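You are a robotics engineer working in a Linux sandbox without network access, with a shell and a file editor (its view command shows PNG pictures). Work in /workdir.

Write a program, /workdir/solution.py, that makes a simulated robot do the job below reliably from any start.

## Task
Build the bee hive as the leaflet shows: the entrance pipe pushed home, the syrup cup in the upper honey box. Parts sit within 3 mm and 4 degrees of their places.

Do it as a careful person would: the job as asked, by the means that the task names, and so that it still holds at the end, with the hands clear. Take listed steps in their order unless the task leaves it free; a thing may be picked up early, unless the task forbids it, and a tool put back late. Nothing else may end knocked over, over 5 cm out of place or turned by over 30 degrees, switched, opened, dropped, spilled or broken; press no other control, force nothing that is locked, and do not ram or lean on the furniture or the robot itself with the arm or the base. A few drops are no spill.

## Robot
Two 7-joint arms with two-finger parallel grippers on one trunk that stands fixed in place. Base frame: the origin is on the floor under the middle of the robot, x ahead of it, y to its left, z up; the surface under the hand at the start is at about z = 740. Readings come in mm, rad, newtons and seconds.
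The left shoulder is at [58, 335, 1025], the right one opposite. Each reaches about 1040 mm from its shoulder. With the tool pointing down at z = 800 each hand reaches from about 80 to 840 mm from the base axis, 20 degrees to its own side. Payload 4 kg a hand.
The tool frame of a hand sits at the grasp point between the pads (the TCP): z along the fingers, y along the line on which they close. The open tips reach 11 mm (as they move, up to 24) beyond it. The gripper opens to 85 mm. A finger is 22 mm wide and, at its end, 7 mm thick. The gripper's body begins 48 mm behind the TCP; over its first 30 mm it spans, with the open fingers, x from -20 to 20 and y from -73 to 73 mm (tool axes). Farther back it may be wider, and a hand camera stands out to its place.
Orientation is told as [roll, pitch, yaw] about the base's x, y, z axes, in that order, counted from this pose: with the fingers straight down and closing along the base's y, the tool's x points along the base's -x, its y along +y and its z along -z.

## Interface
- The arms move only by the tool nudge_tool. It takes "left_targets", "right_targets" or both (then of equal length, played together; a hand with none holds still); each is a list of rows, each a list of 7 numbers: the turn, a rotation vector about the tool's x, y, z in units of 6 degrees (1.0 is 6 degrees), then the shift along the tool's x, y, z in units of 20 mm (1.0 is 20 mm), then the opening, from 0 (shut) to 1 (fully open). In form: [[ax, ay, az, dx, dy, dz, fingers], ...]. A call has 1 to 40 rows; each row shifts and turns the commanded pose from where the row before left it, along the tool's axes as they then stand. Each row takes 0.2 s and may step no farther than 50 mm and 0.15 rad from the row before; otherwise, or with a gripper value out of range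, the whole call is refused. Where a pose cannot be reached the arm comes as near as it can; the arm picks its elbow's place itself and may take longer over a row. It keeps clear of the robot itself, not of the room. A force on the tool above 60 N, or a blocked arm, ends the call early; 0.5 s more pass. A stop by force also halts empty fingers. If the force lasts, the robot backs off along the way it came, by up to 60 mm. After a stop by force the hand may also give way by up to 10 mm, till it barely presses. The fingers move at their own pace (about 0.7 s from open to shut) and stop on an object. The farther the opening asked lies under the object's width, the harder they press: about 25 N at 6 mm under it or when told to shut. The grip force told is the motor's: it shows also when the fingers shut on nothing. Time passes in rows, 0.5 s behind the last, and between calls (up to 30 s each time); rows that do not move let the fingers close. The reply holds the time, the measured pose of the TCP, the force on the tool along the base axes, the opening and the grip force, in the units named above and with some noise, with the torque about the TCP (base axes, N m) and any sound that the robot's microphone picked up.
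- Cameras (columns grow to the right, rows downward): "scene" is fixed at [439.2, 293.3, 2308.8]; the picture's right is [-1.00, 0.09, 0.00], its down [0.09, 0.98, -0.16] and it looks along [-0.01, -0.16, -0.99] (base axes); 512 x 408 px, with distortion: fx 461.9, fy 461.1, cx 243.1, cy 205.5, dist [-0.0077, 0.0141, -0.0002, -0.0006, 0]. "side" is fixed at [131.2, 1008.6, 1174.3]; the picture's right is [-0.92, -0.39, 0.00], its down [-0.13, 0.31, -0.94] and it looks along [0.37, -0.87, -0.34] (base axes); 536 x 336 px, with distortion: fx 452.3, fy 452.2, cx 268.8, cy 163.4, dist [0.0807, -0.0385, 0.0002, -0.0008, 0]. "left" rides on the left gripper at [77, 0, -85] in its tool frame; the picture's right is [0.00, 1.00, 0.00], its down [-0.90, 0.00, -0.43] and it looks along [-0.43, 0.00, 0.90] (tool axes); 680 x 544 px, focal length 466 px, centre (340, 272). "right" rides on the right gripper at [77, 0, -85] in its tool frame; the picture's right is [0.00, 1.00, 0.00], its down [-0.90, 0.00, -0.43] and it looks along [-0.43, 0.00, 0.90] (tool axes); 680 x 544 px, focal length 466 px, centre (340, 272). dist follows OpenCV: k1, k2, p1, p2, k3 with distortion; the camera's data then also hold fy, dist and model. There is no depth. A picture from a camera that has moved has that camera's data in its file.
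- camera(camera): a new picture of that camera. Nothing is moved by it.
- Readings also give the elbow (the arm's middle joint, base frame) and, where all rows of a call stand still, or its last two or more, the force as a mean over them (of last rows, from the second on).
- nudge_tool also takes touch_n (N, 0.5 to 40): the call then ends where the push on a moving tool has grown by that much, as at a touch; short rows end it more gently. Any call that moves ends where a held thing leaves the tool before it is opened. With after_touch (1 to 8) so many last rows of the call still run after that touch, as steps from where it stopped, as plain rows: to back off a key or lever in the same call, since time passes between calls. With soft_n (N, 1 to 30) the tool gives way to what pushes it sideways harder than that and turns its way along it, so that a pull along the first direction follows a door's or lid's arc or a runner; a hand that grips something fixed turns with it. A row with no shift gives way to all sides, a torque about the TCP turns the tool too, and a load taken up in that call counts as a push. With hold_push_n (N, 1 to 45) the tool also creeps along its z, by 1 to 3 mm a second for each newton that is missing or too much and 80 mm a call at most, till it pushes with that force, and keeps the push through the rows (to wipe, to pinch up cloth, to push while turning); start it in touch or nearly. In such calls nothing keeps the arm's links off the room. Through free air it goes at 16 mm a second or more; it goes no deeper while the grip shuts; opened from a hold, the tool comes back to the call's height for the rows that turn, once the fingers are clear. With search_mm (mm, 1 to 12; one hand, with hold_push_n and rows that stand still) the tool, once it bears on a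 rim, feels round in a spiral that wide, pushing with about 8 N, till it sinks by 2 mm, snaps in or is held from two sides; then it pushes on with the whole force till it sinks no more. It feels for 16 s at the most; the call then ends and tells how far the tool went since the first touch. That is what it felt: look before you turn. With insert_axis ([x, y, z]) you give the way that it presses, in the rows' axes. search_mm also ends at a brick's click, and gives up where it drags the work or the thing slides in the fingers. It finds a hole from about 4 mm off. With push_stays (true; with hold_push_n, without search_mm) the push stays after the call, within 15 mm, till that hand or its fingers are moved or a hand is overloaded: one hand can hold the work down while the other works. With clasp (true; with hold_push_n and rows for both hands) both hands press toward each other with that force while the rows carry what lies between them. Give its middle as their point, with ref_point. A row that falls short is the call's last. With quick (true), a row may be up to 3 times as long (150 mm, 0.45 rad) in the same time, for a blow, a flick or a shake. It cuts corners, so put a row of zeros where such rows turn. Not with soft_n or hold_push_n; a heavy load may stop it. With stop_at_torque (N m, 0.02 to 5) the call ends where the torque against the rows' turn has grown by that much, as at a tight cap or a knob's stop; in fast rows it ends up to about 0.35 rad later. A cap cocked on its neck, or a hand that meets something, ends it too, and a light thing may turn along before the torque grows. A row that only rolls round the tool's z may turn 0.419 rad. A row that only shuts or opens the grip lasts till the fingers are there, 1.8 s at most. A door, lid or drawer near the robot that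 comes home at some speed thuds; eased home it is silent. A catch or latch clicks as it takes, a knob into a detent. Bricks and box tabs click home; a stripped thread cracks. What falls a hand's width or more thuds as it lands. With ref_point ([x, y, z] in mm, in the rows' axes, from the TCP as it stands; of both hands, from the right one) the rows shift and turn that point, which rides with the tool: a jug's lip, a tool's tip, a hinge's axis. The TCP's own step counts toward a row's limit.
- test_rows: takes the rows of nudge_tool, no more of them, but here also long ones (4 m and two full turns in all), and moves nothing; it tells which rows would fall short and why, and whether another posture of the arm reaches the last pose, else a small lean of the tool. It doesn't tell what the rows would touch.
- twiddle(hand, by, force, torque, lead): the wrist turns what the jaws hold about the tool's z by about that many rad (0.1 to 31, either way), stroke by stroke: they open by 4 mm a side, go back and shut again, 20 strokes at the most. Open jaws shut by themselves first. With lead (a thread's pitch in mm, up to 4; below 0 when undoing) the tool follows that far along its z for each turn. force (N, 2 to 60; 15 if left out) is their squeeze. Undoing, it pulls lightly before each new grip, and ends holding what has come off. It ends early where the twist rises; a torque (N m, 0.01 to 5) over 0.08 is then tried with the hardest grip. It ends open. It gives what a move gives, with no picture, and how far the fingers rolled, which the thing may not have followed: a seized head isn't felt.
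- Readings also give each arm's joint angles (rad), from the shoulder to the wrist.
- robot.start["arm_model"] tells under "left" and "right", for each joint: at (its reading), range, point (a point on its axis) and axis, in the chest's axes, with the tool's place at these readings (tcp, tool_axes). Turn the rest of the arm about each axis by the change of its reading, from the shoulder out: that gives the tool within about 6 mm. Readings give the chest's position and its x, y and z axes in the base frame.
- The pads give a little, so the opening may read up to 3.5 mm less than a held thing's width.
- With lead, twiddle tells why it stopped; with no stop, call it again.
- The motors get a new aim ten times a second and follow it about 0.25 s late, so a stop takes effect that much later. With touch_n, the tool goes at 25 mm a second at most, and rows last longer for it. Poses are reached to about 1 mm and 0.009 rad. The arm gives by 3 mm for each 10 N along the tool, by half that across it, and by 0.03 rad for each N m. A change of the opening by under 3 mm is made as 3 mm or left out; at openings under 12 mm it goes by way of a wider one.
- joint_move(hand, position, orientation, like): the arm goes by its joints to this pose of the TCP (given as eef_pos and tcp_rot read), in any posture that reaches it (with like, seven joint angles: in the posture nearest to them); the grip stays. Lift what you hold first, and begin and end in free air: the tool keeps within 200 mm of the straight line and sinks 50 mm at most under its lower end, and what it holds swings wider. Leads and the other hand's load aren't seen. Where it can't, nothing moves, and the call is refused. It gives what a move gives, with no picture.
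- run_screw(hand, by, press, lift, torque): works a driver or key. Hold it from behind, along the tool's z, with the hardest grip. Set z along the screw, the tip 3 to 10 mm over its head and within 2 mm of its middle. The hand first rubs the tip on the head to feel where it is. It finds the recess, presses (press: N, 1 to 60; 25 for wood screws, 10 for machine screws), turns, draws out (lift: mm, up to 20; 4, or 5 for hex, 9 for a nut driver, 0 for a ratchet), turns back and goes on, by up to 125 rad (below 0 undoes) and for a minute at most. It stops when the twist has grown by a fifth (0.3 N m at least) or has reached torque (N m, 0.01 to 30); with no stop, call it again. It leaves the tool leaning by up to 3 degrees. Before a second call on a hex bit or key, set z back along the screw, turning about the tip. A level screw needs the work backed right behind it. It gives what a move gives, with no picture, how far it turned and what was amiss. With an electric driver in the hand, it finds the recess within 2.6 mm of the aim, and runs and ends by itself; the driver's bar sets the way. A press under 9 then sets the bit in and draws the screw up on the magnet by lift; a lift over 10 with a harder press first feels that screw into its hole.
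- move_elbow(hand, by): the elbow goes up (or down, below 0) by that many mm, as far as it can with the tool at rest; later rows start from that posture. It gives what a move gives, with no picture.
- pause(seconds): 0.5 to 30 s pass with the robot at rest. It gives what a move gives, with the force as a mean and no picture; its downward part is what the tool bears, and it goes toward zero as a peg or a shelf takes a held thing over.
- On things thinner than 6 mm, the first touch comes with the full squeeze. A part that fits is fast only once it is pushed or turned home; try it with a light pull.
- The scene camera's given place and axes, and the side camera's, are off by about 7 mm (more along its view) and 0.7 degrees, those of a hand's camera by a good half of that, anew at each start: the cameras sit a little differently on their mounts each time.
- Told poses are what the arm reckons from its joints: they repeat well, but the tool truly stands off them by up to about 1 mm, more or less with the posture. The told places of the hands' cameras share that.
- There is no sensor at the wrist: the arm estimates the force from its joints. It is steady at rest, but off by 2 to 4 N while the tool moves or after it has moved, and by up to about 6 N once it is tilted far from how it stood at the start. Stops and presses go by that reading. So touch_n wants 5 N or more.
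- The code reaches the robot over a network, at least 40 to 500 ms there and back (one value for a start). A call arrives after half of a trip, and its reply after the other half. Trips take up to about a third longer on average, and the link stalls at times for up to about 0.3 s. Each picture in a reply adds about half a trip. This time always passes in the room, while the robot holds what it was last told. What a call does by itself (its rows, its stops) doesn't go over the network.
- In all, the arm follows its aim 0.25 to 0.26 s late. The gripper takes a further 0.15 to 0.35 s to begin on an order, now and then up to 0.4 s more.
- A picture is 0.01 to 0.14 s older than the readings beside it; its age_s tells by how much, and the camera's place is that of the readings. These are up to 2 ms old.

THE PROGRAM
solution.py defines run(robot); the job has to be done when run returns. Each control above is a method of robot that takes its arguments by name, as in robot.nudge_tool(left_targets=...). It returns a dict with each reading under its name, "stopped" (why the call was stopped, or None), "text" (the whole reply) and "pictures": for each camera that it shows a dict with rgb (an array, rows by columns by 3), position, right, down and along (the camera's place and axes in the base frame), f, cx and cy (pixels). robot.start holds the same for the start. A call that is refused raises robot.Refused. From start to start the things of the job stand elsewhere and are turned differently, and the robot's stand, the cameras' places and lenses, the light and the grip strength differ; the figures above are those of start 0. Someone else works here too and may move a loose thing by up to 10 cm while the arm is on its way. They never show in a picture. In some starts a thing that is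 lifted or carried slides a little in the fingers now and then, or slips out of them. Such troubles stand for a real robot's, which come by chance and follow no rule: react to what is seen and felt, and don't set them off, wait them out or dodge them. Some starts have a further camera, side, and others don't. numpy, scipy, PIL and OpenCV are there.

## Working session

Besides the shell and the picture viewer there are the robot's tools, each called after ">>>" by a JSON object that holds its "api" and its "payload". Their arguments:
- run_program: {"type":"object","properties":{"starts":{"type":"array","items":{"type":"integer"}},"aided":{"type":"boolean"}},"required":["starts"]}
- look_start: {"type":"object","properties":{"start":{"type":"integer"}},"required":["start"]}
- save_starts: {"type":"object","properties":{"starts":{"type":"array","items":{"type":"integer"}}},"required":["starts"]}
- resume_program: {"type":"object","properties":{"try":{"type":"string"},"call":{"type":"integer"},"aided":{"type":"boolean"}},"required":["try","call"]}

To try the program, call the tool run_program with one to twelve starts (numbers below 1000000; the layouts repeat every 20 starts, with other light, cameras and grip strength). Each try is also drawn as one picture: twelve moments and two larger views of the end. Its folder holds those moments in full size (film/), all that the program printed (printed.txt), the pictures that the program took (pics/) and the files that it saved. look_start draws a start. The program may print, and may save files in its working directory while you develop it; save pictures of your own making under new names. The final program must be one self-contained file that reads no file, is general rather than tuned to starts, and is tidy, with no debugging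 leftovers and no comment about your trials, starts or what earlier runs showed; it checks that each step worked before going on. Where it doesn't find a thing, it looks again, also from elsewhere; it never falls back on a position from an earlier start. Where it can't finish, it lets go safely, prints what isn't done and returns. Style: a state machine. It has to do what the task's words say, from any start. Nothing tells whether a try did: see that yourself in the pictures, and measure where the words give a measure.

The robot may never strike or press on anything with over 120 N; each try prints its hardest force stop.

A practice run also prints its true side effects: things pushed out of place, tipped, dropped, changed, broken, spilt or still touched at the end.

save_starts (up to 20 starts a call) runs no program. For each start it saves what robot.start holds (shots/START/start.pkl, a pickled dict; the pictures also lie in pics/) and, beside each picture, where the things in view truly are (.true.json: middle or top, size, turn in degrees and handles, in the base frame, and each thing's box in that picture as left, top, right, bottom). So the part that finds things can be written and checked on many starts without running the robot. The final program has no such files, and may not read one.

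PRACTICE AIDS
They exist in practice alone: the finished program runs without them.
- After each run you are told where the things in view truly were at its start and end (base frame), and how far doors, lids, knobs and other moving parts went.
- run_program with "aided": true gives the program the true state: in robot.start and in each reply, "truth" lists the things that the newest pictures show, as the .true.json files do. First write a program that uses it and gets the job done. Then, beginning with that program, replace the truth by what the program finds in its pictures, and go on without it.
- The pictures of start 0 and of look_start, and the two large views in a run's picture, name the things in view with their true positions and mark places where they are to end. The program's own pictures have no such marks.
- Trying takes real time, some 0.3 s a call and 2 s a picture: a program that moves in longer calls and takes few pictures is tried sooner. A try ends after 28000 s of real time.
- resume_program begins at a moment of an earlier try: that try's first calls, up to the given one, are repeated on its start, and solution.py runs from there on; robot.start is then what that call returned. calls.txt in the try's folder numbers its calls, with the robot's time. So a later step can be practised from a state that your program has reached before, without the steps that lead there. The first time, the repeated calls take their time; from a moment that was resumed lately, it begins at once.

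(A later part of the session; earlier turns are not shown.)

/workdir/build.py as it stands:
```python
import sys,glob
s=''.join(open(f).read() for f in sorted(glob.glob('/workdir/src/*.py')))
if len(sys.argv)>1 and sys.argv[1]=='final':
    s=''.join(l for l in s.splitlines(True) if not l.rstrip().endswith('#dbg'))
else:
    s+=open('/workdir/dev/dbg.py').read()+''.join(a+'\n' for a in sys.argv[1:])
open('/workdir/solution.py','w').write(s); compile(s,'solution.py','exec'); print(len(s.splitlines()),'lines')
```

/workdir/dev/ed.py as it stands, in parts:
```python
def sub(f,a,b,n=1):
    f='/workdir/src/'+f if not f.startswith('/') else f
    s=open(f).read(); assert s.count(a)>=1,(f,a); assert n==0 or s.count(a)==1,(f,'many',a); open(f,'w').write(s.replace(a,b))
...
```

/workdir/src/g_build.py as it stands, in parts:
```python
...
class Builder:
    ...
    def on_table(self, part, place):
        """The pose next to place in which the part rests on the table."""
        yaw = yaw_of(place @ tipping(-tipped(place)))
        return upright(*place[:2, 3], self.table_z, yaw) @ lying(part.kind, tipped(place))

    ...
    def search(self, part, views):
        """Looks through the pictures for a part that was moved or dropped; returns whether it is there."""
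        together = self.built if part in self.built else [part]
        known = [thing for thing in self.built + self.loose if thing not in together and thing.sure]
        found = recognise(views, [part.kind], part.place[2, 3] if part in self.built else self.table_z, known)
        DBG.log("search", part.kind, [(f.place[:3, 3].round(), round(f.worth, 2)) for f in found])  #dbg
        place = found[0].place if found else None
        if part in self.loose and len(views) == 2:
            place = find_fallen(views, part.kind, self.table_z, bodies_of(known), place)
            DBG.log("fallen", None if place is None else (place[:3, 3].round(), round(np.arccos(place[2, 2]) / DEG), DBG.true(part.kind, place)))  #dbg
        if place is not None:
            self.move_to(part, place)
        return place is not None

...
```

```bash
cd /workdir && cat src/c_fit.py src/e_arm.py
```

```text
# ---------------------------------------------------------------- pictures

# Limits on a colour's tint against the table's: weights of red and of yellow, the sums for "not" and for "fully".
COLOURS = {"cedar": ((1, -0.45, 0.03, 0.08), (1, 0, 0.32, 0.22)),
           "red": ((1, -1.5, 0.25, 0.45), (1, 0, 0.12, 0.25)),
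           "orange": ((1, 0, 0.18, 0.3), (1, -1.5, 0.55, 0.35)),
           "blue": ((0, 1, -0.42, -0.55), (1, 0, -0.2, -0.3)),
           "teal": ((1, 0, -0.1, -0.2), (1, -1, -0.06, -0.16)),
           "yellow": ((0, 1, 0.15, 0.3), (1, 0, 0.28, 0.2)),
           "white": ((0, 1, -0.05, -0.1), (1, -1, -0.06, 0.0), (1, 0, 0.01, -0.03))}


class View:
    """A picture with its camera's pose (x right, y down, z along the view)."""

    def __init__(self, picture, hand, mount=np.zeros(6), hiders=(), table_tint=None):
        axes = np.array([picture["right"], picture["down"], picture["along"]], float).T
        self.told = pose(picture["position"], Rotation.from_matrix(axes).as_matrix())
        self.hand, self.camera, self.hiders = hand, nudged(self.told, mount), list(hiders)
        self.focus, self.middle = picture["f"], np.array([picture["cx"], picture["cy"]]) - 0.5
        rgb = np.asarray(picture["rgb"], np.float32)
        self.size = np.array(rgb.shape[1::-1])
        opponent = np.array([[1 / 3, 1 / 3, 1 / 3], [1.2, -1.2, 0], [0.3, 0.6, -0.9]], np.float32)
        self.channels = cv2.GaussianBlur(rgb, (0, 0), 0.7) @ opponent.T
        self.tints = -np.diff(np.log(cv2.GaussianBlur(rgb, (0, 0), 1.0) + 8), axis=-1)
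        self.table_tint = self.wood_tint() if table_tint is None else table_tint

    def wood_tint(self):
        """The commonest brownish tint (log of red over green, and of green over blue)."""
        tints = self.tints[::4, ::4].reshape(-1, 2)
        counts, reds, yellows = np.histogram2d(*tints.T, bins=60, range=((0.05, 0.65), (0.2, 0.8)))
        i, j = np.unravel_index(ndimage.gaussian_filter(counts, 1.5).argmax(), counts.shape)
        return np.array([reds[i], yellows[j]], np.float32) + 0.005

    def colour(self, name):
        """How much each pixel has the named colour, from 0 to 1."""
        red, yellow = np.moveaxis(self.tints - self.table_tint, -1, 0)
        share = np.float32(1)
        for of_red, of_yellow, none, full in COLOURS[name]:
            share = share * np.clip((of_red * red + of_yellow * yellow - none) / (full - none), 0, 1)
        return share * (self.channels[..., 0] > 45) if name == "white" else share

    def project(self, points):
        local = carry(inverse(self.camera), points)
        return local[..., :2] / np.maximum(local[..., 2:], 1e-3) * self.focus + self.middle

    def shows(self, points, bodies=(), border=3):
        """Which points lie in the picture with none of the (shape, pose) bodies in front."""
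        pixels = self.project(points)
        shown = ((pixels >= border) & (pixels < self.size - 1 - border)).all(-1)
        shown[shown] = ~hidden(points[shown], self.camera[:3, 3], list(bodies) + self.hiders)
        return shown


def hidden(points, eye, bodies, skin=0.12):
    """Which points have a solid between them and the eye."""
    blocked = np.zeros(len(points), bool)
    for shape, place in bodies:
        back = inverse(place)
        starts = carry(back, points)
        rays = carry(back, eye) - starts
        for normals, offsets, _ in shape.solids:
            room, slope = offsets - skin - starts @ normals.T, rays @ normals.T
            limit = room / np.where(np.abs(slope) < 1e-9, 1e-9, slope)
            enter = np.where(slope < -1e-9, limit, 0).max(1, initial=0)
            leave = np.where(slope >= -1e-9, limit, 1).min(1, initial=1)
            blocked |= enter < leave
    return blocked


def sample(image, pixels):
    flat = np.asarray(pixels, np.float32).reshape(pixels.shape[0], -1, 2)
    values = cv2.remap(image, flat, None, cv2.INTER_LINEAR, borderMode=cv2.BORDER_REPLICATE)
    return values.reshape(pixels.shape[:-1] + image.shape[2:])


class Outline:
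    """The edge points of a shape that a view should show, and how they move with the shape's pose."""

    def __init__(self, view, shape, place, others=(), keep=None):
        rows = shape.edges
        spine, along, radius, facing = rows[:, :3], rows[:, 3:6], rows[:, 6:7], rows[:, 7:10]
        eye = carry(inverse(place), view.camera[:3, 3])
        across = unit(np.cross(along, eye - spine))
        crease = (radius[:, 0] > 0) & ((np.cross(across, along) * facing).sum(1) > 0.76)
        local = spine + radius * np.where(crease[:, None], facing, across)
        if keep is None:
            keep = ~facing.any(1) | crease | ((np.sign(radius) * across * facing).sum(1) > 0.68)
            keep[keep] = view.shows(carry(place, local[keep]), [(shape, place), *others])
        self.keep, self.local, self.tags, self.soft = keep, local[keep], rows[keep, 10], crease[keep]
        self.pixels = view.project(carry(place, self.local))
        slopes = np.stack([view.project(carry(place, self.local + 0.1 * axis)) - self.pixels
                           for axis in np.eye(3)], -1) / 0.1
        self.tangents = unit(np.einsum("nij,nj->ni", slopes, along[keep]))
        self.normals = self.tangents[:, ::-1] * (1, -1)
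        by_shift = np.einsum("ni,nij->nj", self.normals, slopes)
        self.jacobian = np.hstack([by_shift, np.cross(self.local, by_shift)])
        self.view = view

    def profiles(self, reach):
        """Edge strength across each point, in half pixels from -reach to reach."""
        steps = np.arange(-2 * reach - 1, 2 * reach + 2) / 2
        line = self.pixels[:, None] + steps[:, None] * self.normals[:, None]
        width = np.where(self.tags == PEG, 0.5, 1.5)[:, None, None] * self.tangents[:, None]
        colours = sum(sample(self.view.channels, line + k * width) for k in (-1, 0, 1)) / 3
        level = ndimage.uniform_filter1d(colours[..., 0], 13, axis=1, mode="nearest")[:, 1:-1] + 25
        return np.linalg.norm(colours[:, 2:] - colours[:, :-2], axis=-1) / level

    def trust(self):
        """Low weight for points on a soft crease or with another edge of the shape right beside them."""
        gaps = self.pixels[None] - self.pixels[:, None]
        sideways = np.abs((gaps * self.normals[:, None]).sum(-1))
        lengthways = np.abs((gaps * self.tangents[:, None]).sum(-1))
        parallel = np.abs(self.tangents @ self.tangents.T) > 0.95
        apart = np.linalg.norm(self.local[None] - self.local[:, None], axis=-1) > 12
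        return np.where((parallel & apart & (sideways < 3) & (lengthways < 5)).any(1), 0.15, 1 - 0.6 * self.soft)

    def matches(self, reach):
        """The offset of the best nearby edge from each point, and how clear that edge is (0 to 1)."""
        strength = self.profiles(reach + 1)
        before, here, after = strength[:, :-2], strength[:, 1:-1], strength[:, 2:]
        offsets = (np.arange(here.shape[1]) - (here.shape[1] - 1) / 2) / 2
        worth = np.where((here >= before) & (here > after), here, 0) * np.exp(-(offsets / reach) ** 2)
        best = np.arange(len(worth)), worth.argmax(1)
        bend = np.minimum(before[best] - 2 * here[best] + after[best], -1e-6)
        offset = offsets[best[1]] + np.clip((before[best] - after[best]) / (4 * bend), -0.25, 0.25)
        return offset, np.where(worth[best] > 0, clearness(here[best]), 0)


def clearness(strength):
    return strength ** 2 / (strength ** 2 + 0.03 ** 2)


class Fit:
    """A shape's pose as fitted to a picture, with the share of its edges that were found."""

    def __init__(self, place, support=0.0, count=0, information=np.zeros((6, 6)), tag_support=(0, 0, 0)):
        self.place, self.support, self.count = place, support, count
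        self.information, self.tag_support, self.presence, self.quality = information, tag_support, 0.0, 0.0


def coarse_step(outline, directions):
    """The mix of the given pose steps (each from -1 to 1) that lays the outline on the most edges."""
    moves = outline.jacobian @ directions.T
    spans = np.percentile(np.abs(moves), 90, axis=0)
    reach = int(min(60, np.abs(moves).sum(1).max() + 2))
    coarseness = max(1.5, (np.prod(2 * spans + 1) / 6000) ** (1 / len(spans)))
    worth = clearness(outline.profiles(reach) / 2)
    worth = ndimage.gaussian_filter1d(worth, 0.8 * coarseness, axis=1)
    mixes = np.array(list(itertools.product(
        *[np.linspace(-1, 1, 2 * int(span / coarseness) + 3) for span in spans])), np.float32)
    columns = np.clip(np.rint(2 * (mixes @ moves.T.astype(np.float32) + reach)), 0, 4 * reach).astype(np.int32)
    scores = worth[np.arange(len(moves)), columns] @ outline.trust()
    return mixes[np.argmax(scores * (1 - 0.02 * (mixes ** 2).sum(1)))] @ directions


def fit_shape(view, shape, start, spread, search, others=()):
    """Fits a shape's edges to the picture.

    spread holds the expected error of the start pose: six rows of pose steps, or six values in axes with z up.
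    search holds the steps, in the same axes, over which a coarse search is made first.
    """
    if np.ndim(spread) == 1:
        axes = steps_about(tipping(-tipped(start)))
        spread, search = spread[:, None] * axes, search @ axes
    prior = np.linalg.inv(spread.T @ spread)
    place, outline = start, Outline(view, shape, start, others)
    if len(outline.pixels) < 12:
        return Fit(start)
    place, keep = nudged(place, coarse_step(outline, search)), None
    for reach, fresh in ((4, True), (3, False), (3, False), (2, True), (2, False), (2, False)):
        outline = Outline(view, shape, place, others, None if fresh else keep)
        if len(outline.pixels) < 12:
            return Fit(start)
        if fresh:
            keep, trust = outline.keep, outline.trust()
        offset, clarity = outline.matches(reach)
        step, anchor = np.zeros(6), prior @ step_between(place, start)
        for _ in range(4):
            miss = offset - outline.jacobian @ step
            weight = trust * clarity / (1 + (miss / (0.3 * reach)) ** 2) ** 2
            information = outline.jacobian.T * weight @ outline.jacobian
            step = np.linalg.solve(information + prior, outline.jacobian.T @ (weight * offset) + anchor)
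        place = nudged(place, step)
    found = clarity * np.exp(-0.5 * (miss / 0.8) ** 2)
    by_tag = [found[outline.tags == tag].sum() / max(4, (outline.tags == tag).sum()) for tag in range(3)]
    return Fit(place, np.average(found, weights=trust), len(found), information, by_tag)


# ---------------------------------------------------------------- arms

DOWN = turn(np.pi * Y)
OPEN = 85.0
UPPER_ARM, FOREARM, WRIST_TO_TCP = 420.8, 314.3, 309.5
CAMERA_AT, SIGHT = np.array([77.0, 0, -85.0]), np.array([-np.sin(16 * DEG), 0, np.cos(16 * DEG)])


class Setback(Exception):
    """A step did not go as planned."""


class Shortfall(Setback):
    """A hand came only near its place, which may do for a picture."""


def tool_pose(position, heading, lean=0.0):
    """A tool that points down with its camera toward heading, its wrist leaning away from the camera."""
    return upright(*position, heading + np.pi) @ turn(lean * Y) @ DOWN


def viewing_pose(target, distance, heading, lean):
    """A tool pose that has the target in the part of the picture that the fingers leave free."""
    return tool_pose(target, heading, lean) @ shift(*-(CAMERA_AT + distance * SIGHT))


def raised(matrix, height):
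    return shift(z=height) @ matrix


def split(tool):
    """The tool's orientation as the camera's heading and a swing out of the vertical."""
    level = tool @ inverse(DOWN)
    heading = yaw_of(level) + np.pi
    return heading, Rotation.from_matrix((turn((np.pi - heading) * Z) @ level)[:3, :3]).as_rotvec()


def between(start, end, pitch=40.0, long_way=False):
    """Tool poses from start (left out) to end, along a straight line."""
    (heading, swing), (end_heading, end_swing) = split(start), split(end)
    roll = wrap(end_heading - heading)
    roll -= 2 * np.pi * np.sign(roll) * long_way
    first, last = start[:3, 3], end[:3, 3]
    count = int(np.ceil(max(norm(last - first) / pitch, (abs(roll) + norm(end_swing - swing)) / 0.13, 1)))
    return [upright(*(first + k * (last - first)), heading + k * roll + np.pi)
            @ turn(swing + k * (end_swing - swing)) @ DOWN for k in np.arange(1, count + 1) / count]


def hand_skin(opening):
    return np.vstack([finger_shape(round(opening)).skin, WRIST.skin])


class Arm:
    """One arm with its gripper and hand camera. aim is the pose that it was last told to take."""

    def __init__(self, robot, reading, name):
        self.robot, self.reading, self.name, self.side = robot, reading, name, 1 if name == "left" else -1
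        chest = pose(reading["chest position"], np.array(reading["chest axes"]).T)
        self.shoulder = carry(chest, reading["arm_model"][name]["point"][1])
        self.aim, self.opening, self.bias = self.tool(), OPEN, np.zeros(6)
        self.mount, self.table_tint = np.zeros(6), None
        self.rest = tool_pose((330, self.side * 430, TABLE_Z + 350), self.side * 20 * DEG)

    def call(self, control, **arguments):
        reply = getattr(self.robot, control)(**arguments)
        self.reading.update(reply)
        DBG.reply(self, control, reply)  #dbg
        return reply

    def tool(self):
        rotation = Rotation.from_euler("xyz", self.reading[self.name + "_tcp_rot"]).as_matrix()
        return pose(self.reading[self.name + "_eef_pos"], rotation) @ DOWN

    def gap(self):
        return float(self.reading[self.name + "_finger_gap"])

    def force(self):
        return np.array(self.reading[self.name + "_force"], float)

    def fingers(self):
        return finger_shape(int(np.clip(round(self.gap()), 0, OPEN))), self.tool()

    def look(self, hiders=()):
        picture = self.call("camera", camera=self.name)["pictures"][self.name]
        return View(picture, self.name, self.mount, [self.fingers(), *hiders], self.table_tint)

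    def posture(self, tool):
        """The elbow, the wrist, the wrist's bend and its roll with the elbow up and a little outward."""
        wrist = tool[:3, 3] - WRIST_TO_TCP * tool[:3, 2]
        span, along = norm(wrist - self.shoulder), unit(wrist - self.shoulder)
        up = unit(Z - along[2] * along)
        out = 0.96 * up + 0.28 * self.side * unit(np.array([-along[1], along[0], 0]))
        ahead = np.clip((UPPER_ARM ** 2 - FOREARM ** 2 + span ** 2) / (2 * span), -UPPER_ARM, UPPER_ARM)
        elbow = self.shoulder + ahead * along + np.sqrt(UPPER_ARM ** 2 - ahead ** 2) * out
        forearm = unit(wrist - elbow) @ tool[:3, :3]
        return elbow, wrist, np.arccos(forearm[2]), np.arctan2(forearm[1], forearm[0])

    def strain(self, tool):
        """How near the pose brings the arm to its limits: 0 is easy, over 1 is out of reach."""
        _, wrist, bend, roll = self.posture(tool)
        span = norm(wrist - self.shoulder)
        return max(0, (span - 640) / 80, (360 - span) / 80, (bend - 1.7) / 0.25, (0.55 - bend) / 0.3,
                   (abs(roll) - 2.2) / 0.6)

    def balls(self, tool):
        """Middles and radii of balls that cover the hand and the forearm."""
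        elbow, wrist, _, _ = self.posture(tool)
        hand = carry(tool, [(0, 0, 0), (0, 35, -50), (0, -35, -50), (70, 0, -95)])
        links = np.vstack([np.linspace(carry(tool, -95 * Z), wrist, 6), np.linspace(wrist, elbow, 7)])
        return np.vstack([hand, links]), np.array([32, 40, 40, 42] + [50] * len(links))

    def distance(self, tool, other, other_tool):
        """The room between this arm and the other one."""
        (mine, my_radii), (theirs, their_radii) = self.balls(tool), other.balls(other_tool)
        return (np.linalg.norm(mine[:, None] - theirs, axis=-1) - my_radii[:, None] - their_radii).min()

    def way(self, start, end, pitch=40.0):
        """Poses from start to end, rolling the way round that keeps the wrist off its stop."""
        poses = between(start, end, pitch)
        if len(poses) > 3 and np.abs(np.unwrap([self.posture(tool)[3] for tool in [start] + poses])).max() > np.pi:
            return between(start, end, pitch, long_way=True)
        return poses

    def route(self, corners, skin, bodies, lowest):
        """Poses that go up, along the corners and down, keeping the skin (tool frame) over bodies and lowest."""
        poses, heights = corners[:1], []
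        for start, end in zip(corners, corners[1:]):
            poses += self.way(start, end, 25.0)
        for tool in poses:
            points = carry(tool, skin)
            needed = np.maximum(surface(points, bodies, 18.0) + 20, lowest)
            heights.append(tool[2, 3] + max(0, (needed - points[:, 2]).max()))
        inner = np.array(heights)
        inner[1:-1] = ndimage.maximum_filter1d(inner, 3)[1:-1]
        steps = np.abs(np.arange(len(poses))[:, None] - np.arange(len(poses)))
        heights = np.maximum((inner - 25.0 * steps).max(1), np.minimum(np.maximum.accumulate(inner),
                                                                       np.maximum.accumulate(inner[::-1])[::-1]))
        return [raised(tool, height - tool[2, 3]) for tool, height in zip(poses, heights)] + corners[-1:]

    def rows(self, poses):
        return [[*map(float, step[3:] / (6 * DEG)), *map(float, step[:3] / 20), self.opening / OPEN]
                for step in map(step_between, [self.aim] + poses[:-1], poses)]

    def play(self, poses, **options):
        """Runs through the poses and comes to rest; returns why the arm stopped early, or None."""
        poses = poses + poses[-1:]
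        for first in range(0, len(poses), 40):
            batch = poses[first:first + 40]
            stopped = self.call("nudge_tool", **{self.name + "_targets": self.rows(batch)}, **options)["stopped"]
            self.aim = self.tool() if stopped or "hold_push_n" in options else batch[-1]
            if stopped:
                return stopped
        return None

    def move(self, *waypoints, pitch=40.0, **options):
        poses = [self.aim]
        for waypoint in waypoints:
            if norm(step_between(poses[-1], waypoint)) > 1e-3:
                poses += between(poses[-1], waypoint, pitch)
        return self.play(poses[1:] or poses, **options)

    def go(self, *waypoints, pitch=40.0):
        """Moves through free air and makes sure that the hand arrived."""
        for points in (waypoints, waypoints[-1:]):
            stopped = self.move(*points, pitch=pitch)
            if stopped:
                raise Setback(f"the {self.name} hand was stopped: {stopped}")
            self.bias, miss = np.zeros(6), step_between(self.tool(), self.aim)
            if norm(miss[:3]) < 5 and norm(miss[3:]) < 0.03:
                return
            self.aim = self.tool()
        DBG.log(self.reading["text"].split("elbow")[1 + (self.side < 0)][:300], self.reading[self.name + "_joint angles"])  #dbg
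        raise Shortfall(f"the {self.name} hand falls short of its place")

    def creep(self, *goals, touch=12, learn=True):
        """Moves slowly from goal to goal, learning how far the arm stands off its aim; returns whether it touched."""
        for goal in goals:
            if self.move(nudged(goal, self.bias), pitch=4.0, touch_n=touch):
                return True
            if learn:
                self.bias = self.bias + 0.7 * step_between(self.tool(), goal)
        return False

    def set_fingers(self, opening):
        if opening != self.opening:
            self.opening = float(opening)
            self.play([self.aim])

    def straighten(self):
        """Unwinds the arm if its shoulder has swung over backward, where the first joint soon meets its stop."""
        first, second = self.reading[self.name + "_joint angles"][:2]
        if second < -0.5 or abs(first) > 2:
            DBG.log("straighten", self.name, first, second)  #dbg
            self.unwind()

    def unwind(self):
        """Rises and goes to the place of rest by the joints, into the posture with the elbow up."""
        self.move(raised(self.aim, max(0, self.rest[2, 3] - self.aim[2, 3])))
        _, wrist, bend, roll = self.posture(self.rest)
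        bearing = np.arctan2(*(wrist - self.shoulder)[1::-1])
        angles = Rotation.from_matrix((self.rest @ inverse(DOWN))[:3, :3]).as_euler("xyz")
        self.call("joint_move", hand=self.name, position=self.rest[:3, 3].tolist(), orientation=angles.tolist(),
                  like=[float(q) for q in (-self.side * bearing - 0.2, 0.3, -0.3, 1.6, 0.1, bend, -self.side * roll)])
        self.aim = self.tool()
```

```bash
cd /workdir && cat src/f_plan.py; sed -n 150,240p src/b_shapes.py
```

```text
# ---------------------------------------------------------------- choosing grips

# For each kind: the width between the pads, and the heights on the part between which the fingers may hold it.
Handle = collections.namedtuple("Handle", "width lowest top")
GRIPS = {"nest": Handle(18.1, 25.0, 49.2), "brood": Handle(18.1, 16.0, 39.0), "honey": Handle(18.1, 8.5, 31.1),
         "cup": Handle(34.0, 9.0, 23.8), "cover": Handle(21.4, 5.0, 20.0), "roof": Handle(18.1, 48.5, 63.6),
         "pipe": Handle(24.0, 3.0, 23.7)}
PIPE_RUN = 33.0             # from where the pipe hangs before the hole to where it is home
HOVER = 45.0
ELBOW_ROOM = 85.0           # a part that is farther than this from where the fingers work is not in their way
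Plan = collections.namedtuple("Plan", "cost arm take grip seat hold")


def opening_for(kind):
    return GRIPS[kind].width + 16


@functools.lru_cache(maxsize=None)
def grips(kind):
    """The ways to hold a part: the tool's pose in the part's frame when taking it and once held, and a cost.

    The two differ where the hand leans sideways to reach farther: the part then swings into line with the pads.
    """
    width, lowest, top = GRIPS[kind]
    if kind in BOXES:
        spots = [(carry(turn(k * QUARTER * Z), WALL * Y)[:2], (k + flip) * QUARTER, cost)
                 for k, cost in enumerate((0, 0.15, 0.35, 0.15)) for flip in (0, 2)]
    elif kind == "roof":
        spots = [((0, 0), QUARTER, 0), ((0, 0), -QUARTER, 0)]
    elif kind == "pipe":
        spots = [((0, y), side * QUARTER, 0.15 * (1 + side) + cost)
                 for side in (-1, 1) for y, cost in ((-6.5, 0), (-11, 1))]
    else:
        spots = [((0, 0), heading, 0) for heading in np.arange(16) * np.pi / 8]
    leans, middle, result = np.arange(-40 if kind == "pipe" else -20, 41, 10) * DEG, (lowest + top) / 2, []
    for (spot, heading, cost), lean in itertools.product(spots, leans):
        to_tip = (middle - lowest - 11 * abs(np.sin(lean))) / np.cos(lean)
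        grip = tool_pose((*spot, middle), heading, lean) @ shift(z=to_tip - finger_reach(width))
        pads = shift(z=finger_reach(width) - to_tip)
        for swing in np.array((0, -5, 5, -10, 10) if kind in ("roof", "pipe") else (0,)) * DEG:
            take = grip @ pads @ turn(swing * X) @ inverse(pads)
            result.append((take, grip, cost + 2.0 * lean ** 2 + 7.0 * abs(swing)))
    return result


@functools.lru_cache(maxsize=None)
def righting_grips(kind, quarters):
    """The like for a small part that lies tipped over: slanting grips, by which it can be tipped back a quarter."""
    middle, reach, result = shift(z=HEIGHT[kind] / 2), finger_reach(GRIPS[kind].width), []
    sides = 4 if kind == "pipe" else 8 if quarters == 2 else 1
    spins = [turn(2 * np.pi * k / sides * tipping(quarters)[2, :3]) for k in range(sides)]
    for (side, lean), end, spin in itertools.product(((1, -30), (1, -37), (-1, 50), (-1, 60)), (0, -1), spins):
        grip = tipping(end) @ tool_pose((0, 1.5, 0.5), side * QUARTER, lean * DEG) @ shift(z=1 - reach)
        result.append((middle @ spin @ grip, middle @ grip, 0.0))
    return result


def clear(points, bodies, margin):
    return (points[:, 2] > surface(points, bodies, margin) + min(margin, 4) / 2).all()


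def gap_to(points, kind, place):
    return np.linalg.norm(carry(place, SHAPES[kind].skin)[:, None, :2] - points[:, :2], axis=-1).min()


def crowding(kind, place, grip, others, table_z, beside=()):
    """The cost of taking or leaving a part there from above: nothing with room to spare, endless with none.

    The fingers are meant to come close to the part itself and to the bodies beside.
    """
    points = carry(place @ grip, hand_skin(opening_for(kind)))
    if points[:, 2].min() < table_z + 1.0 or not clear(points, [(SHAPES[kind], place), *beside], 1.5):
        return np.inf
    if not clear(points, [body for body in others if body[0] is SHAPES["leaflet"]], 12.0):
        return np.inf
    return next((cost for margin, cost in ((14.0, 0.0), (7.0, 0.3), (3.0, 1.0)) if clear(points, others, margin)),
                np.inf)


class Planner:
    """Chooses the hand and the grip that can both take a part and set it down."""

    def __init__(self, arms, table_z, tops):
        self.arms, self.table_z, self.failed = arms, table_z, []
        self.table = ConvexHull(tops[:, :2]).equations

    def other(self, arm):
        return self.arms[arm is self.arms[0]]

    def effort(self, arm, tool, lift=70):
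        strain = max(arm.strain(tool), arm.strain(raised(tool, lift)) if lift else 0)
        return strain ** 2 + max(0, -arm.side * tool[1, 3] / 400) ** 2 if strain < 1 else np.inf

    def dislike(self, arm, take, favourite):
        """The extra cost of a grip that has failed before, and of a change of hands."""
        return 0.4 * sum(arm is a and take is t for a, t in self.failed) + 0.5 * (favourite not in (None, arm))

    def over_table(self, points, margin=0.0):
        """Which points lie within the space where parts have stood."""
        return (points[:, :2] @ self.table[:, :2].T + self.table[:, 2] < -margin).all(1)

    def bare_track(self, start, end, others):
        """Points on the way from start to end that keep over bare table as far as they can."""
        spots = np.vstack([start, end, grid(np.arange(200, 900, 10), np.arange(-700, 701, 10), [0])[:, :2]])
        risk = 0.4 + sum(np.isfinite(surface(spots, others, margin)) | ~self.over_table(spots, margin)
                         for margin in (0.0, 12.0, 25.0))
        links = KDTree(spots).sparse_distance_matrix(KDTree(spots), 25.0, output_type="coo_matrix")
        links.data *= risk[links.row] + risk[links.col]
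        onward, track = dijkstra(links, indices=1, return_predecessors=True)[1], [0]
        while onward[track[-1]] > 1:
            track.append(onward[track[-1]])
        return spots[track]

    def lane(self, arm, kind, goal, others):
        """The corners for carrying a part: round other things if it is small, and turned before it nears its place."""
        start, end = arm.aim[:2, 3], goal[:2, 3]
        if kind not in SMALL:
            return [shift(*(start - end) * min(1, 170 / (norm(start - end) + 1))) @ goal]
        track, way = self.bare_track(start, end, others), [arm.aim] + arm.way(arm.aim, goal, 5.0)
        tools = [way[len(way) * k // len(track)] for k in range(len(track))]
        return [shift(*spot - tool[:2, 3]) @ tool for spot, tool in zip(track, tools)][1:]

    def passable(self, arm, kind, grip, start, end, others):
        skin = np.vstack([hand_skin(GRIPS[kind].width), carry(inverse(grip), SHAPES[kind].skin)])
        route, other = arm.route([start, end], skin, others, self.table_z + 80), self.other(arm)
        return all(arm.strain(tool) < 1.15 and arm.distance(tool, other, other.rest) > 15 for tool in route)

    def holds(self, arm, tools, nest, others):
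        """The cheapest (cost, grip) by which the other hand can hold the nest box while this one takes the poses."""
        holder, best = self.other(arm), (np.inf, None)
        for _, grip, cost in grips("nest"):
            tool = nest @ grip
            cost = cost / 4 + self.effort(holder, tool) / 2
            if cost < best[0]:
                room = min(holder.distance(tool, arm, pusher) for pusher in tools)
                cost += max(0, 1 - room / 60) if room > 8 else np.inf
            if cost < best[0]:
                way = holder.way(holder.rest, raised(tool, 100))[::2]
                cost += max(0, 1 - min(holder.distance(passed, arm, tools[0]) for passed in way) / 25)
            if cost < best[0]:
                best = min(best, (cost + crowding("nest", nest, grip, others, self.table_z), grip), key=lambda b: b[0])
        return best

    def plan(self, kind, place, seats, others, nest=None, limit=np.inf, favourite=None):
        """The cheapest plan to bring a part to one of the seats, or None. With nest, it slides into that box."""
        options, best = [], None
        apart = [body for body in others if body[1] is not nest]
        beside = [body for body in others if body[1] is nest]
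        ways = righting_grips(kind, tipped(place)) if tipped(place) else grips(kind)
        for arm, (take, grip, cost) in itertools.product(self.arms, ways):
            cost += self.effort(arm, place @ take) + self.dislike(arm, take, favourite)
            if cost < limit:
                options += [(cost + self.effort(arm, seat @ grip), arm, take, grip, seat) for seat in seats]
        for cost, arm, take, grip, seat in sorted(options, key=lambda option: option[0]):
            if cost >= limit:
                break
            entry, hold = seat if nest is None else seat @ shift(y=-PIPE_RUN), None
            cost += crowding(kind, place, take, apart, self.table_z, beside)
            if cost < limit:
                cost += max(crowding(kind, end, grip, apart, self.table_z, beside) for end in (seat, entry))
            if cost < limit and nest is not None:
                if not clear(carry(entry, SHAPES[kind].skin), apart, 2.0):
                    continue
                extra, hold = self.holds(arm, [seat @ grip, raised(entry @ grip, 100)], nest, apart)
                cost += min(extra, 2.5)
            if cost < limit and self.passable(arm, kind, grip, place @ take, entry @ grip, others):
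                limit, best = cost, Plan(cost, arm, take, grip, seat, hold)
        return best

    def push(self, seat, others, nest, firm, favourite=None):
        """The cheapest plan to push the pipe on in its hole, or None; for a firm push the box is held."""
        apart, plans = [body for body in others if body[1] is not nest], []
        for arm, (take, grip, cost) in itertools.product(self.arms, grips("pipe")):
            cost += self.effort(arm, seat @ grip) + self.dislike(arm, take, favourite)
            if np.isfinite(cost) and angle_between(take, grip) < DEG:
                cost += crowding("pipe", seat, grip, apart, self.table_z, [(SHAPES["nest"], nest)])
                extra, hold = self.holds(arm, [seat @ grip], nest, apart) if firm and np.isfinite(cost) else (0, None)
                plans.append(Plan(cost + min(extra, 6.0), arm, take, grip, seat, hold))
        return min((plan for plan in plans if np.isfinite(plan.cost)), key=lambda plan: plan.cost, default=None)

    def confirmed(self, plan, place, entry):
        """Whether the robot agrees that the hand reaches all along the plan."""
        arm, take, end = plan.arm, place @ plan.take, entry @ plan.grip
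        corners = [arm.aim, raised(take, HOVER), take, raised(take, HOVER), raised(end, HOVER), end]
        poses = [arm.aim]
        for start, goal in zip(corners, corners[1:]):
            poses += arm.way(start, goal, 100.0)[::-4][::-1]
        reply = arm.robot.test_rows(**{arm.name + "_targets": arm.rows(poses[1:41])})
        if "fall short" in reply["text"]: DBG.log(reply["text"][:300])  #dbg
        return "fall short" not in reply["text"]

    def vacant(self, kind, place, others, margin):
        """Whether a part can stand there: its middle half where parts have stood, with that much room round it."""
        corners = SHAPES[kind].skin[:, :2]
        points = carry(place, grid(*np.linspace(corners.min(0), corners.max(0), 9).T, [0]))
        return self.over_table((points + place[:3, 3]) / 2).all() and np.isinf(surface(points, others, margin)).all()

    def free_places(self, kind, others, toward):
        """Poses on the table with room all round, spot by spot, the roomy ones and those near a point first."""
        spots, used = grid(np.arange(240, 840, 30), np.arange(-600, 601, 30), [self.table_z]), []
        for margin, spot in itertools.product((25.0, 10.0), sorted(spots, key=lambda spot: norm(spot[:2] - toward))):
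            if all(norm(spot - other) > 70 for other in used):
                places = [upright(*spot, yaw) for yaw in np.arange(8) * np.pi / 4]
                places = [place for place in places if self.vacant(kind, place, others, margin)]
                if places:
                    used.append(spot)
                    yield places

    def removal(self, kind, place, others, keep_clear, favourite=None):
        """A plan to carry a part to a free place away from the points, or None.

        A tipped part that cannot be set upright at once is laid down so that a second grip can do that.
        """
        for places in self.free_places(kind, others, place[:2, 3]):
            places = [spot for spot in places if gap_to(keep_clear, kind, spot) > ELBOW_ROOM]
            plan = self.plan(kind, place, places, others, limit=4.0, favourite=favourite)
            if plan is None and tipped(place):
                halfway = [spot @ lying(kind, 1) for spot in places]
                halfway = [spot for spot in halfway if self.plan(kind, spot, places, others, limit=0.3)]
                plan = self.plan(kind, place, halfway, others, limit=4.0, favourite=favourite)
            if plan:
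                return plan
        return None

    def stopover(self, kind, place, seats, others, nest=None, limit=np.inf, favourite=None):
        """The cheapest plan to set the part down where a second grip can take it on to its seat, or None."""
        best = None
        for places in itertools.islice(self.free_places(kind, others, (440, seats[0][1, 3] / 2)), 8):
            for spot in places[:1 if kind == "cup" else None]:
                onward = self.plan(kind, spot, seats, others, nest, limit)
                first = onward and self.plan(kind, place, places if kind == "cup" else [spot], others, None,
                                             limit - onward.cost, favourite)
                if first:
                    limit = first.cost + onward.cost
                    best = first._replace(cost=limit)
        return best


    shape.paint("blue", circle(Z, 5, 12)[0] + 20 * Z)
    return shape.done()


def roof_shape():
    shape = Shape()
    shape.solid([(x, y, z) for y in (-65, 65) for x, z in ((-65, 0), (65, 0), (-65, 20), (65, 20), (0, 45))])
    for flip in (0, np.pi):
        slope = turn(flip * Z) @ shift(z=49.7) @ turn(18.9 * DEG * Y)
        shape.rounded_block((-0.5, 85), (-77.9, 77.9), (-5.8, 0), 0.6, frame=slope)
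        shape.paint("red", carry(slope, grid((25, 50, 75), np.linspace(-66, 66, 6), [0])))
    shape.rounded_block((-9, 9), (-70, 70), (40, HEIGHT["roof"]), 2.4)
    return shape.done()


def pipe_shape():
    shape, middle = Shape(), HEIGHT["pipe"] / 2
    shape.rounded_block((-middle, middle), (-10.85, 10.85), (0, 2 * middle), 1.5, pitch=2.0)
    shape.rod((0, 10.85, middle), (0, PIPE_TIP - 1, middle), 6.7, 12)
    shape.edge((0, 10.85, middle), (0, PIPE_TIP - 3, middle), 6.95, tag=KEY, count=10)
    for y, radius, count in ((PIPE_TIP, 5.0, 12), (10.85, 6.95, 12), (-10.85, 4.0, 16)):
        shape.round_edge((0, y, middle), Y, radius, count, tag=KEY)
    for k in range(4):
        face = shift(z=middle) @ turn(k * QUARTER * Y)
        shape.paint("orange", carry(face, grid((-7, 0, 7), (-6, 0, 6), [middle])))
    return shape.done()


def leaflet_shape():
    """A card that stands like a tent; its frame lies in the middle of its front foot."""
    shape = Shape()
    shape.solid([(x, y, z) for x in (-210, 210) for y, z in ((0, 0), (152, 265), (195, 0))])
    shape.loop([(-210, 0, 0), (210, 0, 0), (210, 152, 265), (-210, 152, 265)], pitch=8.0)
    return shape.done(pitch=40.0)


def finger_reach(gap):
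    """How far the finger tips stand beyond the TCP."""
    return 57.15 * np.sqrt(1 - (gap / 114.3 - 0.096) ** 2) - 32.6


@functools.lru_cache(maxsize=None)
def finger_shape(gap):
    shape, tip, face = Shape(), finger_reach(gap), gap / 2
    back = (face + 5, tip), (face + 12.5, tip), (face + 22, tip - 38), (face + 5, tip - 38)
    linkage = (face + 5, tip - 37), (face + 34, tip - 37), (min(face + 62, 75), -60), (70, -90), (0, -90), (0, -60)
    for side in (-1, 1):
        shape.block((-11, 11), (side * face, side * (face + 7.5)), (tip - 38, tip))
        shape.solid([(x, side * y, z) for x in (-8.5, 8.5) for y, z in back])
        shape.solid([(x, side * y, z) for x in (-20, 20) for y, z in linkage])
    return shape.done(pitch=6.0)


def wrist_shape():
    """The gripper's housing, the hand camera and the last link."""
    shape = Shape()
    shape.rod((0, 0, -78), (0, 0, -360), 55.0)
    shape.block((30, 105), (-45, 45), (-130, -62))
    return shape.done(pitch=14.0)


SHAPES = {"floor": floor_shape(), "nest": box_shape("nest", "teal"), "brood": box_shape("brood", "white"),
          "honey": box_shape("honey", "yellow"), "cup": cup_shape(), "cover": cover_shape(), "roof": roof_shape(),
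          "pipe": pipe_shape(), "leaflet": leaflet_shape()}
WRIST = wrist_shape()


class Part:
    """A thing on the table, with where it is believed to be."""

    def __init__(self, kind, place):
        self.kind, self.shape, self.place = kind, SHAPES[kind], place
        self.sure, self.doubts = True, 0        # whether that place is trusted, and how often it was not

    def middle(self):
        return middle_of(self.kind, self.place)


def middle_of(kind, place):
    return carry(place, (0, -17.7 if kind == "floor" else 0, HEIGHT[kind] / 2))


def lying(kind, quarters):
    """From an upright part to one tipped over: the pipe onto its head, the cup onto its side or its rim."""
    return shift(z=(0, 17.0 if kind == "cup" else 10.85, HEIGHT[kind])[quarters]) @ tipping(quarters)


def bodies_of(parts):
    return [(part.shape, part.place) for part in parts]
```

```bash
cd /workdir && cat dev/ed.py && python3 - <<'E'
exec(open('dev/ed.py').read())
sub('g_build','''        place = found[0].place if found else None
        if part in self.loose and len(views) == 2:
''','''        place = found[0].place if found else None
        if found and part in self.loose:
            place = self.on_table(part, place)
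        if part in self.loose and len(views) == 2:
''')
E
python3 build.py "tumble()"; ls runs | tail -8; grep -n "fit cup\|search cup" runs/034_start0/log.txt | head -40
```

```text
def sub(f,a,b,n=1):
    f='/workdir/src/'+f if not f.startswith('/') else f
    s=open(f).read(); assert s.count(a)>=1,(f,a); assert n==0 or s.count(a)==1,(f,'many',a); open(f,'w').write(s.replace(a,b))
def cut(f,start,end,new):
    f='/workdir/src/'+f; s=open(f).read(); assert s.count(start)==1,(f,start,s.count(start)); i=s.index(start); j=s.index(end,i+1) if end else len(s); open(f,'w').write(s[:i]+new+s[j:])
2065 lines
033_start7718
033_start9043
034_start0
034_start13
034_start18
034_start2
034_start5
034_start9
71:    search cup [(array([417., 401., 738.]), np.float64(1.33))]
72:    fit cup [-0.0 0.0 -0.0 0.0 0.0 0.0] sup 0.90 p 0.90 n 85 true-est [0.8 0.6 2.0] yaw -4.5 tilt 0
77:    fit cup [-0.4 1.0 0.3 0.0 0.0 -0.4] sup 0.79 p 0.79 n 88 true-est [1.2 -0.4 1.7] yaw -4.1 tilt 0
93:    search cup [(array([416., 326., 757.]), np.float64(1.39))]
101:    search cup [(array([414., 349., 757.]), np.float64(0.64))]
102:    fit cup [-0.0 -0.0 0.0 0.0 0.1 0.0] sup 0.70 p 0.70 n 62 true-est [0.4 2.3 -23.6] yaw 0.3 tilt 90
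109:    search cup [(array([414., 349., 757.]), np.float64(0.64))]
110:    fit cup [-0.1 -0.0 0.0 0.0 0.3 0.0] sup 0.71 p 0.71 n 62 true-est [0.4 2.1 -23.9] yaw -0.3 tilt 90
115:    fit cup [-0.3 0.0 0.0 -0.0 0.2 -0.0] sup 0.74 p 0.74 n 60 true-est [0.6 2.1 -23.9] yaw -0.4 tilt 90
131:    search cup [(array([600., 359., 753.]), np.float64(0.7))]
132:    fit cup [-0.2 -0.1 0.1 0.0 0.7 0.0] sup 0.73 p 0.73 n 62 true-est [1.2 -1.7 -20.0] yaw 0.9 tilt 90
137:    search cup [(array([602., 354., 753.]), np.float64(0.81))]
138:    fit cup [0.1 -0.0 -0.2 -0.0 -0.3 0.0] sup 0.73 p 0.73 n 94 true-est [-1.1 3.4 -19.8] yaw 0.1 tilt 90
143:    fit cup [-1.4 -0.1 -2.6 0.0 5.5 0.0] sup 0.44 p 0.44 n 92 true-est [-3.2 5.1 -19.8] yaw -5.4 tilt 90
150:    search cup [(array([602., 354., 753.]), np.float64(0.76))]
151:    fit cup [-0.2 -0.0 -0.1 -0.0 0.8 0.0] sup 0.72 p 0.72 n 94 true-est [-0.7 3.3 -19.6] yaw 0.1 tilt 90
156:    search cup [(array([602., 354., 753.]), np.float64(0.81))]
157:    fit cup [-0.2 -0.0 -0.1 -0.0 0.9 0.0] sup 0.73 p 0.73 n 94 true-est [-1.2 3.2 -19.5] yaw 0.4 tilt 90
162:    fit cup [1.4 -0.0 -3.6 0.0 -5.7 -0.0] sup 0.47 p 0.47 n 92 true-est [-3.6 5.9 -19.5] yaw 6.0 tilt 90
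169:    search cup [(array([602., 355., 753.]), np.float64(0.84))]
170:    fit cup [0.1 -0.1 -0.3 0.0 -0.2 -0.0] sup 0.72 p 0.72 n 94 true-est [-0.6 3.1 -20.1] yaw 0.2 tilt 90
175:    search cup [(array([602., 354., 753.]), np.float64(0.81))]
176:    fit cup [-0.2 -0.0 -0.2 -0.0 0.9 0.0] sup 0.73 p 0.73 n 94 true-est [-1.2 3.2 -19.7] yaw 0.1 tilt 90
181:    fit cup [-1.3 -0.1 -2.8 0.0 6.1 0.0] sup 0.46 p 0.46 n 92 true-est [-3.3 5.2 -19.5] yaw -6.0 tilt 90
188:    search cup [(array([602., 355., 753.]), np.float64(0.91))]
189:    fit cup [0.1 -0.1 -0.2 0.0 -0.3 0.0] sup 0.75 p 0.75 n 94 true-est [-0.6 3.1 -19.9] yaw 0.3 tilt 90
194:    search cup [(array([602., 355., 753.]), np.float64(0.77))]
195:    fit cup [0.1 -0.0 -0.2 -0.0 -0.3 0.0] sup 0.71 p 0.71 n 94 true-est [-0.7 3.2 -19.7] yaw 0.2 tilt 90
200:    fit cup [-1.2 0.1 -2.8 -0.0 4.9 0.0] sup 0.42 p 0.42 n 92 true-est [-2.8 5.1 -19.8] yaw -4.6 tilt 90Traceback (most recent call last):
  File "<stdin>", line 2, in <module>
  File "<string>", line 3, in sub
FileNotFoundError: [Errno 2] No such file or directory: '/workdir/src/g_build'
```

```bash
cd /workdir && python3 - <<'E'
exec(open('dev/ed.py').read())
sub('g_build.py','''        place = found[0].place if found else None
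        if part in self.loose and len(views) == 2:
''','''        place = found[0].place if found else None
        if found and part in self.loose:
            place = self.on_table(part, place)
        if part in self.loose and len(views) == 2:
''')
E
python3 build.py "tumble()"
```

```text
2067 lines
```

>>> {"api": "run_program", "payload": {"starts": [0,1,3,7,11,16], "aided": true}}

```text
start 0: the program ran to its end; ended at 274 s after 117 calls; force stops 0; side effects: none; picture: runs/035_start0/film.png
truly, at the start (base frame, mm): hive floor middle [374.0, -8.0, 757.0], turned 67.0 degrees; nest box middle [380.0, 243.0, 771.0], turned 92.0 degrees; brood box middle [573.0, -87.0, 766.0], turned -125.0 degrees; honey box middle [371.0, -195.0, 762.0], turned 74.0 degrees; honey box middle [601.0, 212.0, 762.0], turned 114.0 degrees; syrup cup middle [418.0, 402.0, 752.0], turned -5.0 degrees; inner cover middle [559.0, 482.0, 750.0], turned -139.0 degrees; hive roof middle [522.0, -441.0, 772.0], turned 139.0 degrees; entrance pipe middle [301.0, -398.0, 752.0], turned 7.0 degrees
truly, at the end (base frame, mm): hive floor middle [373.0, -8.0, 757.0], turned 67.0 degrees; nest box middle [380.0, 243.0, 771.0], turned 92.0 degrees; brood box middle [573.0, -87.0, 766.0], turned -125.0 degrees; honey box middle [358.0, 0.0, 784.0], turned 67.0 degrees; honey box middle [601.0, 212.0, 762.0], turned 114.0 degrees; syrup cup middle [358.0, -1.0, 778.0], turned 74.0 degrees; inner cover middle [559.0, 482.0, 750.0], turned -139.0 degrees; hive roof middle [522.0, -441.0, 772.0], turned 139.0 degrees; entrance pipe middle [301.0, -398.0, 752.0], turned 7.0 degrees
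Setback: (dbg) dropped cup
Not done: the entrance pipe is not quite home.

start 1: the program ran to its end; ended at 425 s after 224 calls; force stops 0; side effects: none; picture: runs/035_start1/film.png
truly, at the start (base frame, mm): hive floor middle [647.0, 23.0, 757.0], turned 97.0 degrees; nest box middle [441.0, 140.0, 771.0], turned 20.0 degrees; brood box middle [679.0, -214.0, 766.0], turned -89.0 degrees; honey box middle [473.0, -126.0, 762.0], turned -92.0 degrees; honey box middle [701.0, 252.0, 762.0], turned 89.0 degrees; syrup cup middle [411.0, 288.0, 752.0], turned -40.0 degrees; inner cover middle [531.0, 390.0, 750.0], turned 2.0 degrees; hive roof middle [692.0, -413.0, 772.0], turned 149.0 degrees; entrance pipe middle [408.0, -436.0, 752.0], turned 154.0 degrees
truly, at the end (base frame, mm): hive floor middle [647.0, 23.0, 757.0], turned 97.0 degrees; nest box middle [441.0, 140.0, 771.0], turned 20.0 degrees; brood box middle [679.0, -214.0, 766.0], turned -89.0 degrees; honey box middle [629.0, 21.0, 784.0], turned 97.0 degrees; honey box middle [701.0, 252.0, 762.0], turned 89.0 degrees; syrup cup middle [630.0, 22.0, 778.0], turned 39.0 degrees; inner cover middle [531.0, 390.0, 750.0], turned 2.0 degrees; hive roof middle [692.0, -413.0, 772.0], turned 149.0 degrees; entrance pipe middle [408.0, -436.0, 752.0], turned 154.0 degrees
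Setback: the right hand was stopped: stopped in row 6 (right hand): the held thing left the tool; the commanded pose is now the measured one
Setback: (dbg) dropped cup
Setback: the syrup cup meets something on its way down
Setback: the syrup cup meets something on its way down
Setback: the syrup cup is not where it was
Not done: the entrance pipe is not quite home.

start 3: the program ran to its end; ended at 314 s after 167 calls; force stops 0; side effects: none; picture: runs/035_start3/film.png
truly, at the start (base frame, mm): hive floor middle [467.0, 70.0, 757.0], turned 126.0 degrees; nest box middle [399.0, 275.0, 771.0], turned -168.0 degrees; brood box middle [616.0, -162.0, 766.0], turned -61.0 degrees; honey box middle [417.0, -165.0, 762.0], turned 35.0 degrees; honey box middle [579.0, 280.0, 762.0], turned 92.0 degrees; syrup cup middle [367.0, 466.0, 752.0], turned -90.0 degrees; inner cover middle [674.0, 484.0, 750.0], turned 3.0 degrees; hive roof middle [584.0, -378.0, 772.0], turned 165.0 degrees; entrance pipe middle [410.0, -297.0, 752.0], turned -126.0 degrees
truly, at the end (base frame, mm): hive floor middle [467.0, 70.0, 757.0], turned 126.0 degrees; nest box middle [399.0, 275.0, 771.0], turned -168.0 degrees; brood box middle [616.0, -162.0, 766.0], turned -61.0 degrees; honey box middle [417.0, -165.0, 762.0], turned 35.0 degrees; honey box middle [452.0, 59.0, 784.0], turned 126.0 degrees; syrup cup middle [452.0, 58.0, 778.0], turned -68.0 degrees; inner cover middle [674.0, 484.0, 750.0], turned 3.0 degrees; hive roof middle [584.0, -378.0, 772.0], turned 165.0 degrees; entrance pipe middle [410.0, -297.0, 752.0], turned -126.0 degrees
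Setback: (dbg) dropped cup
Not done: the entrance pipe is not quite home.

start 7: the program ran to its end; ended at 312 s after 165 calls; force stops 0; side effects: none; picture: runs/035_start7/film.png
truly, at the start (base frame, mm): hive floor middle [508.0, 141.0, 757.0], turned -85.0 degrees; nest box middle [384.0, 323.0, 771.0], turned 171.0 degrees; brood box middle [589.0, -59.0, 766.0], turned -121.0 degrees; honey box middle [411.0, -52.0, 762.0], turned -178.0 degrees; honey box middle [575.0, 324.0, 762.0], turned -69.0 degrees; syrup cup middle [432.0, 475.0, 752.0], turned -115.0 degrees; inner cover middle [650.0, 591.0, 750.0], turned 63.0 degrees; hive roof middle [581.0, -305.0, 772.0], turned -162.0 degrees; entrance pipe middle [410.0, -250.0, 752.0], turned -13.0 degrees
truly, at the end (base frame, mm): hive floor middle [508.0, 141.0, 757.0], turned -85.0 degrees; nest box middle [384.0, 323.0, 771.0], turned 171.0 degrees; brood box middle [589.0, -59.0, 766.0], turned -121.0 degrees; honey box middle [411.0, -52.0, 762.0], turned -178.0 degrees; honey box middle [526.0, 143.0, 784.0], turned -85.0 degrees; syrup cup middle [527.0, 143.0, 778.0], turned -97.0 degrees; inner cover middle [650.0, 591.0, 750.0], turned 63.0 degrees; hive roof middle [581.0, -305.0, 772.0], turned -162.0 degrees; entrance pipe middle [410.0, -250.0, 752.0], turned -13.0 degrees
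Setback: (dbg) dropped cup
Not done: the entrance pipe is not quite home.

start 11: the program ran to its end; ended at 372 s after 177 calls; force stops 0; side effects: none; picture: runs/035_start11/film.png
truly, at the start (base frame, mm): hive floor middle [341.0, -13.0, 757.0], turned -7.0 degrees; nest box middle [352.0, 174.0, 771.0], turned 176.0 degrees; brood box middle [525.0, -200.0, 766.0], turned 5.0 degrees; honey box middle [329.0, -208.0, 762.0], turned -88.0 degrees; honey box middle [531.0, 136.0, 762.0], turned -143.0 degrees; syrup cup middle [466.0, 357.0, 752.0], turned 108.0 degrees; inner cover middle [636.0, 340.0, 750.0], turned -22.0 degrees; hive roof middle [534.0, -441.0, 772.0], turned -12.0 degrees; entrance pipe middle [351.0, -409.0, 752.0], turned 15.0 degrees; hive leaflet middle [789.0, -105.0, 873.0], turned -79.0 degrees
truly, at the end (base frame, mm): hive floor middle [341.0, -13.0, 757.0], turned -7.0 degrees; nest box middle [352.0, 174.0, 771.0], turned 176.0 degrees; brood box middle [525.0, -200.0, 766.0], turned 5.0 degrees; honey box middle [343.0, 5.0, 784.0], turned -7.0 degrees; honey box middle [531.0, 136.0, 762.0], turned -143.0 degrees; syrup cup middle [344.0, 5.0, 778.0], turned 170.0 degrees; inner cover middle [636.0, 340.0, 750.0], turned -22.0 degrees; hive roof middle [534.0, -441.0, 772.0], turned -12.0 degrees; entrance pipe middle [351.0, -409.0, 752.0], turned 15.0 degrees
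Setback: the honey box is not where it was
Setback: (dbg) dropped cup
Not done: the entrance pipe is not quite home.

start 16: the program ran to its end; ended at 1556 s after 696 calls; force stops 0; side effects: hive cup on the floor; picture: runs/035_start16/film.png
truly, at the start (base frame, mm): hive floor middle [726.0, -53.0, 757.0], turned -85.0 degrees; nest box middle [500.0, 145.0, 771.0], turned 11.0 degrees; brood box middle [782.0, -228.0, 766.0], turned 141.0 degrees; honey box middle [563.0, -254.0, 762.0], turned -40.0 degrees; honey box middle [724.0, 204.0, 762.0], turned 67.0 degrees; syrup cup middle [434.0, 289.0, 752.0], turned -24.0 degrees; inner cover middle [658.0, 427.0, 750.0], turned -123.0 degrees; hive roof middle [671.0, -510.0, 772.0], turned -168.0 degrees; entrance pipe middle [532.0, -428.0, 752.0], turned 70.0 degrees
truly, at the end (base frame, mm): hive floor middle [726.0, -53.0, 757.0], turned -85.0 degrees; nest box middle [500.0, 145.0, 771.0], turned 11.0 degrees; brood box middle [782.0, -228.0, 766.0], turned 141.0 degrees; honey box middle [563.0, -254.0, 762.0], turned -40.0 degrees; honey box middle [744.0, -52.0, 784.0], turned -85.0 degrees; syrup cup middle [-406.0, 627.0, 12.0], turned 162.0 degrees; inner cover middle [658.0, 427.0, 750.0], turned -123.0 degrees; hive roof middle [671.0, -510.0, 772.0], turned -168.0 degrees; entrance pipe middle [532.0, -428.0, 752.0], turned 70.0 degrees
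Setback: the honey box is not where it was
Setback: (dbg) dropped cup
Setback: the syrup cup is not to be found
Setback: the syrup cup is not to be found
Setback: the syrup cup is not to be found
Setback: the syrup cup is not to be found
Setback: the syrup cup is not to be found
Setback: the syrup cup is not to be found
Setback: the syrup cup is not to be found
Setback: the syrup cup is not to be found
Not done: syrup cup, nest box, entrance pipe, brood box, honey box, inner cover, roof.
```

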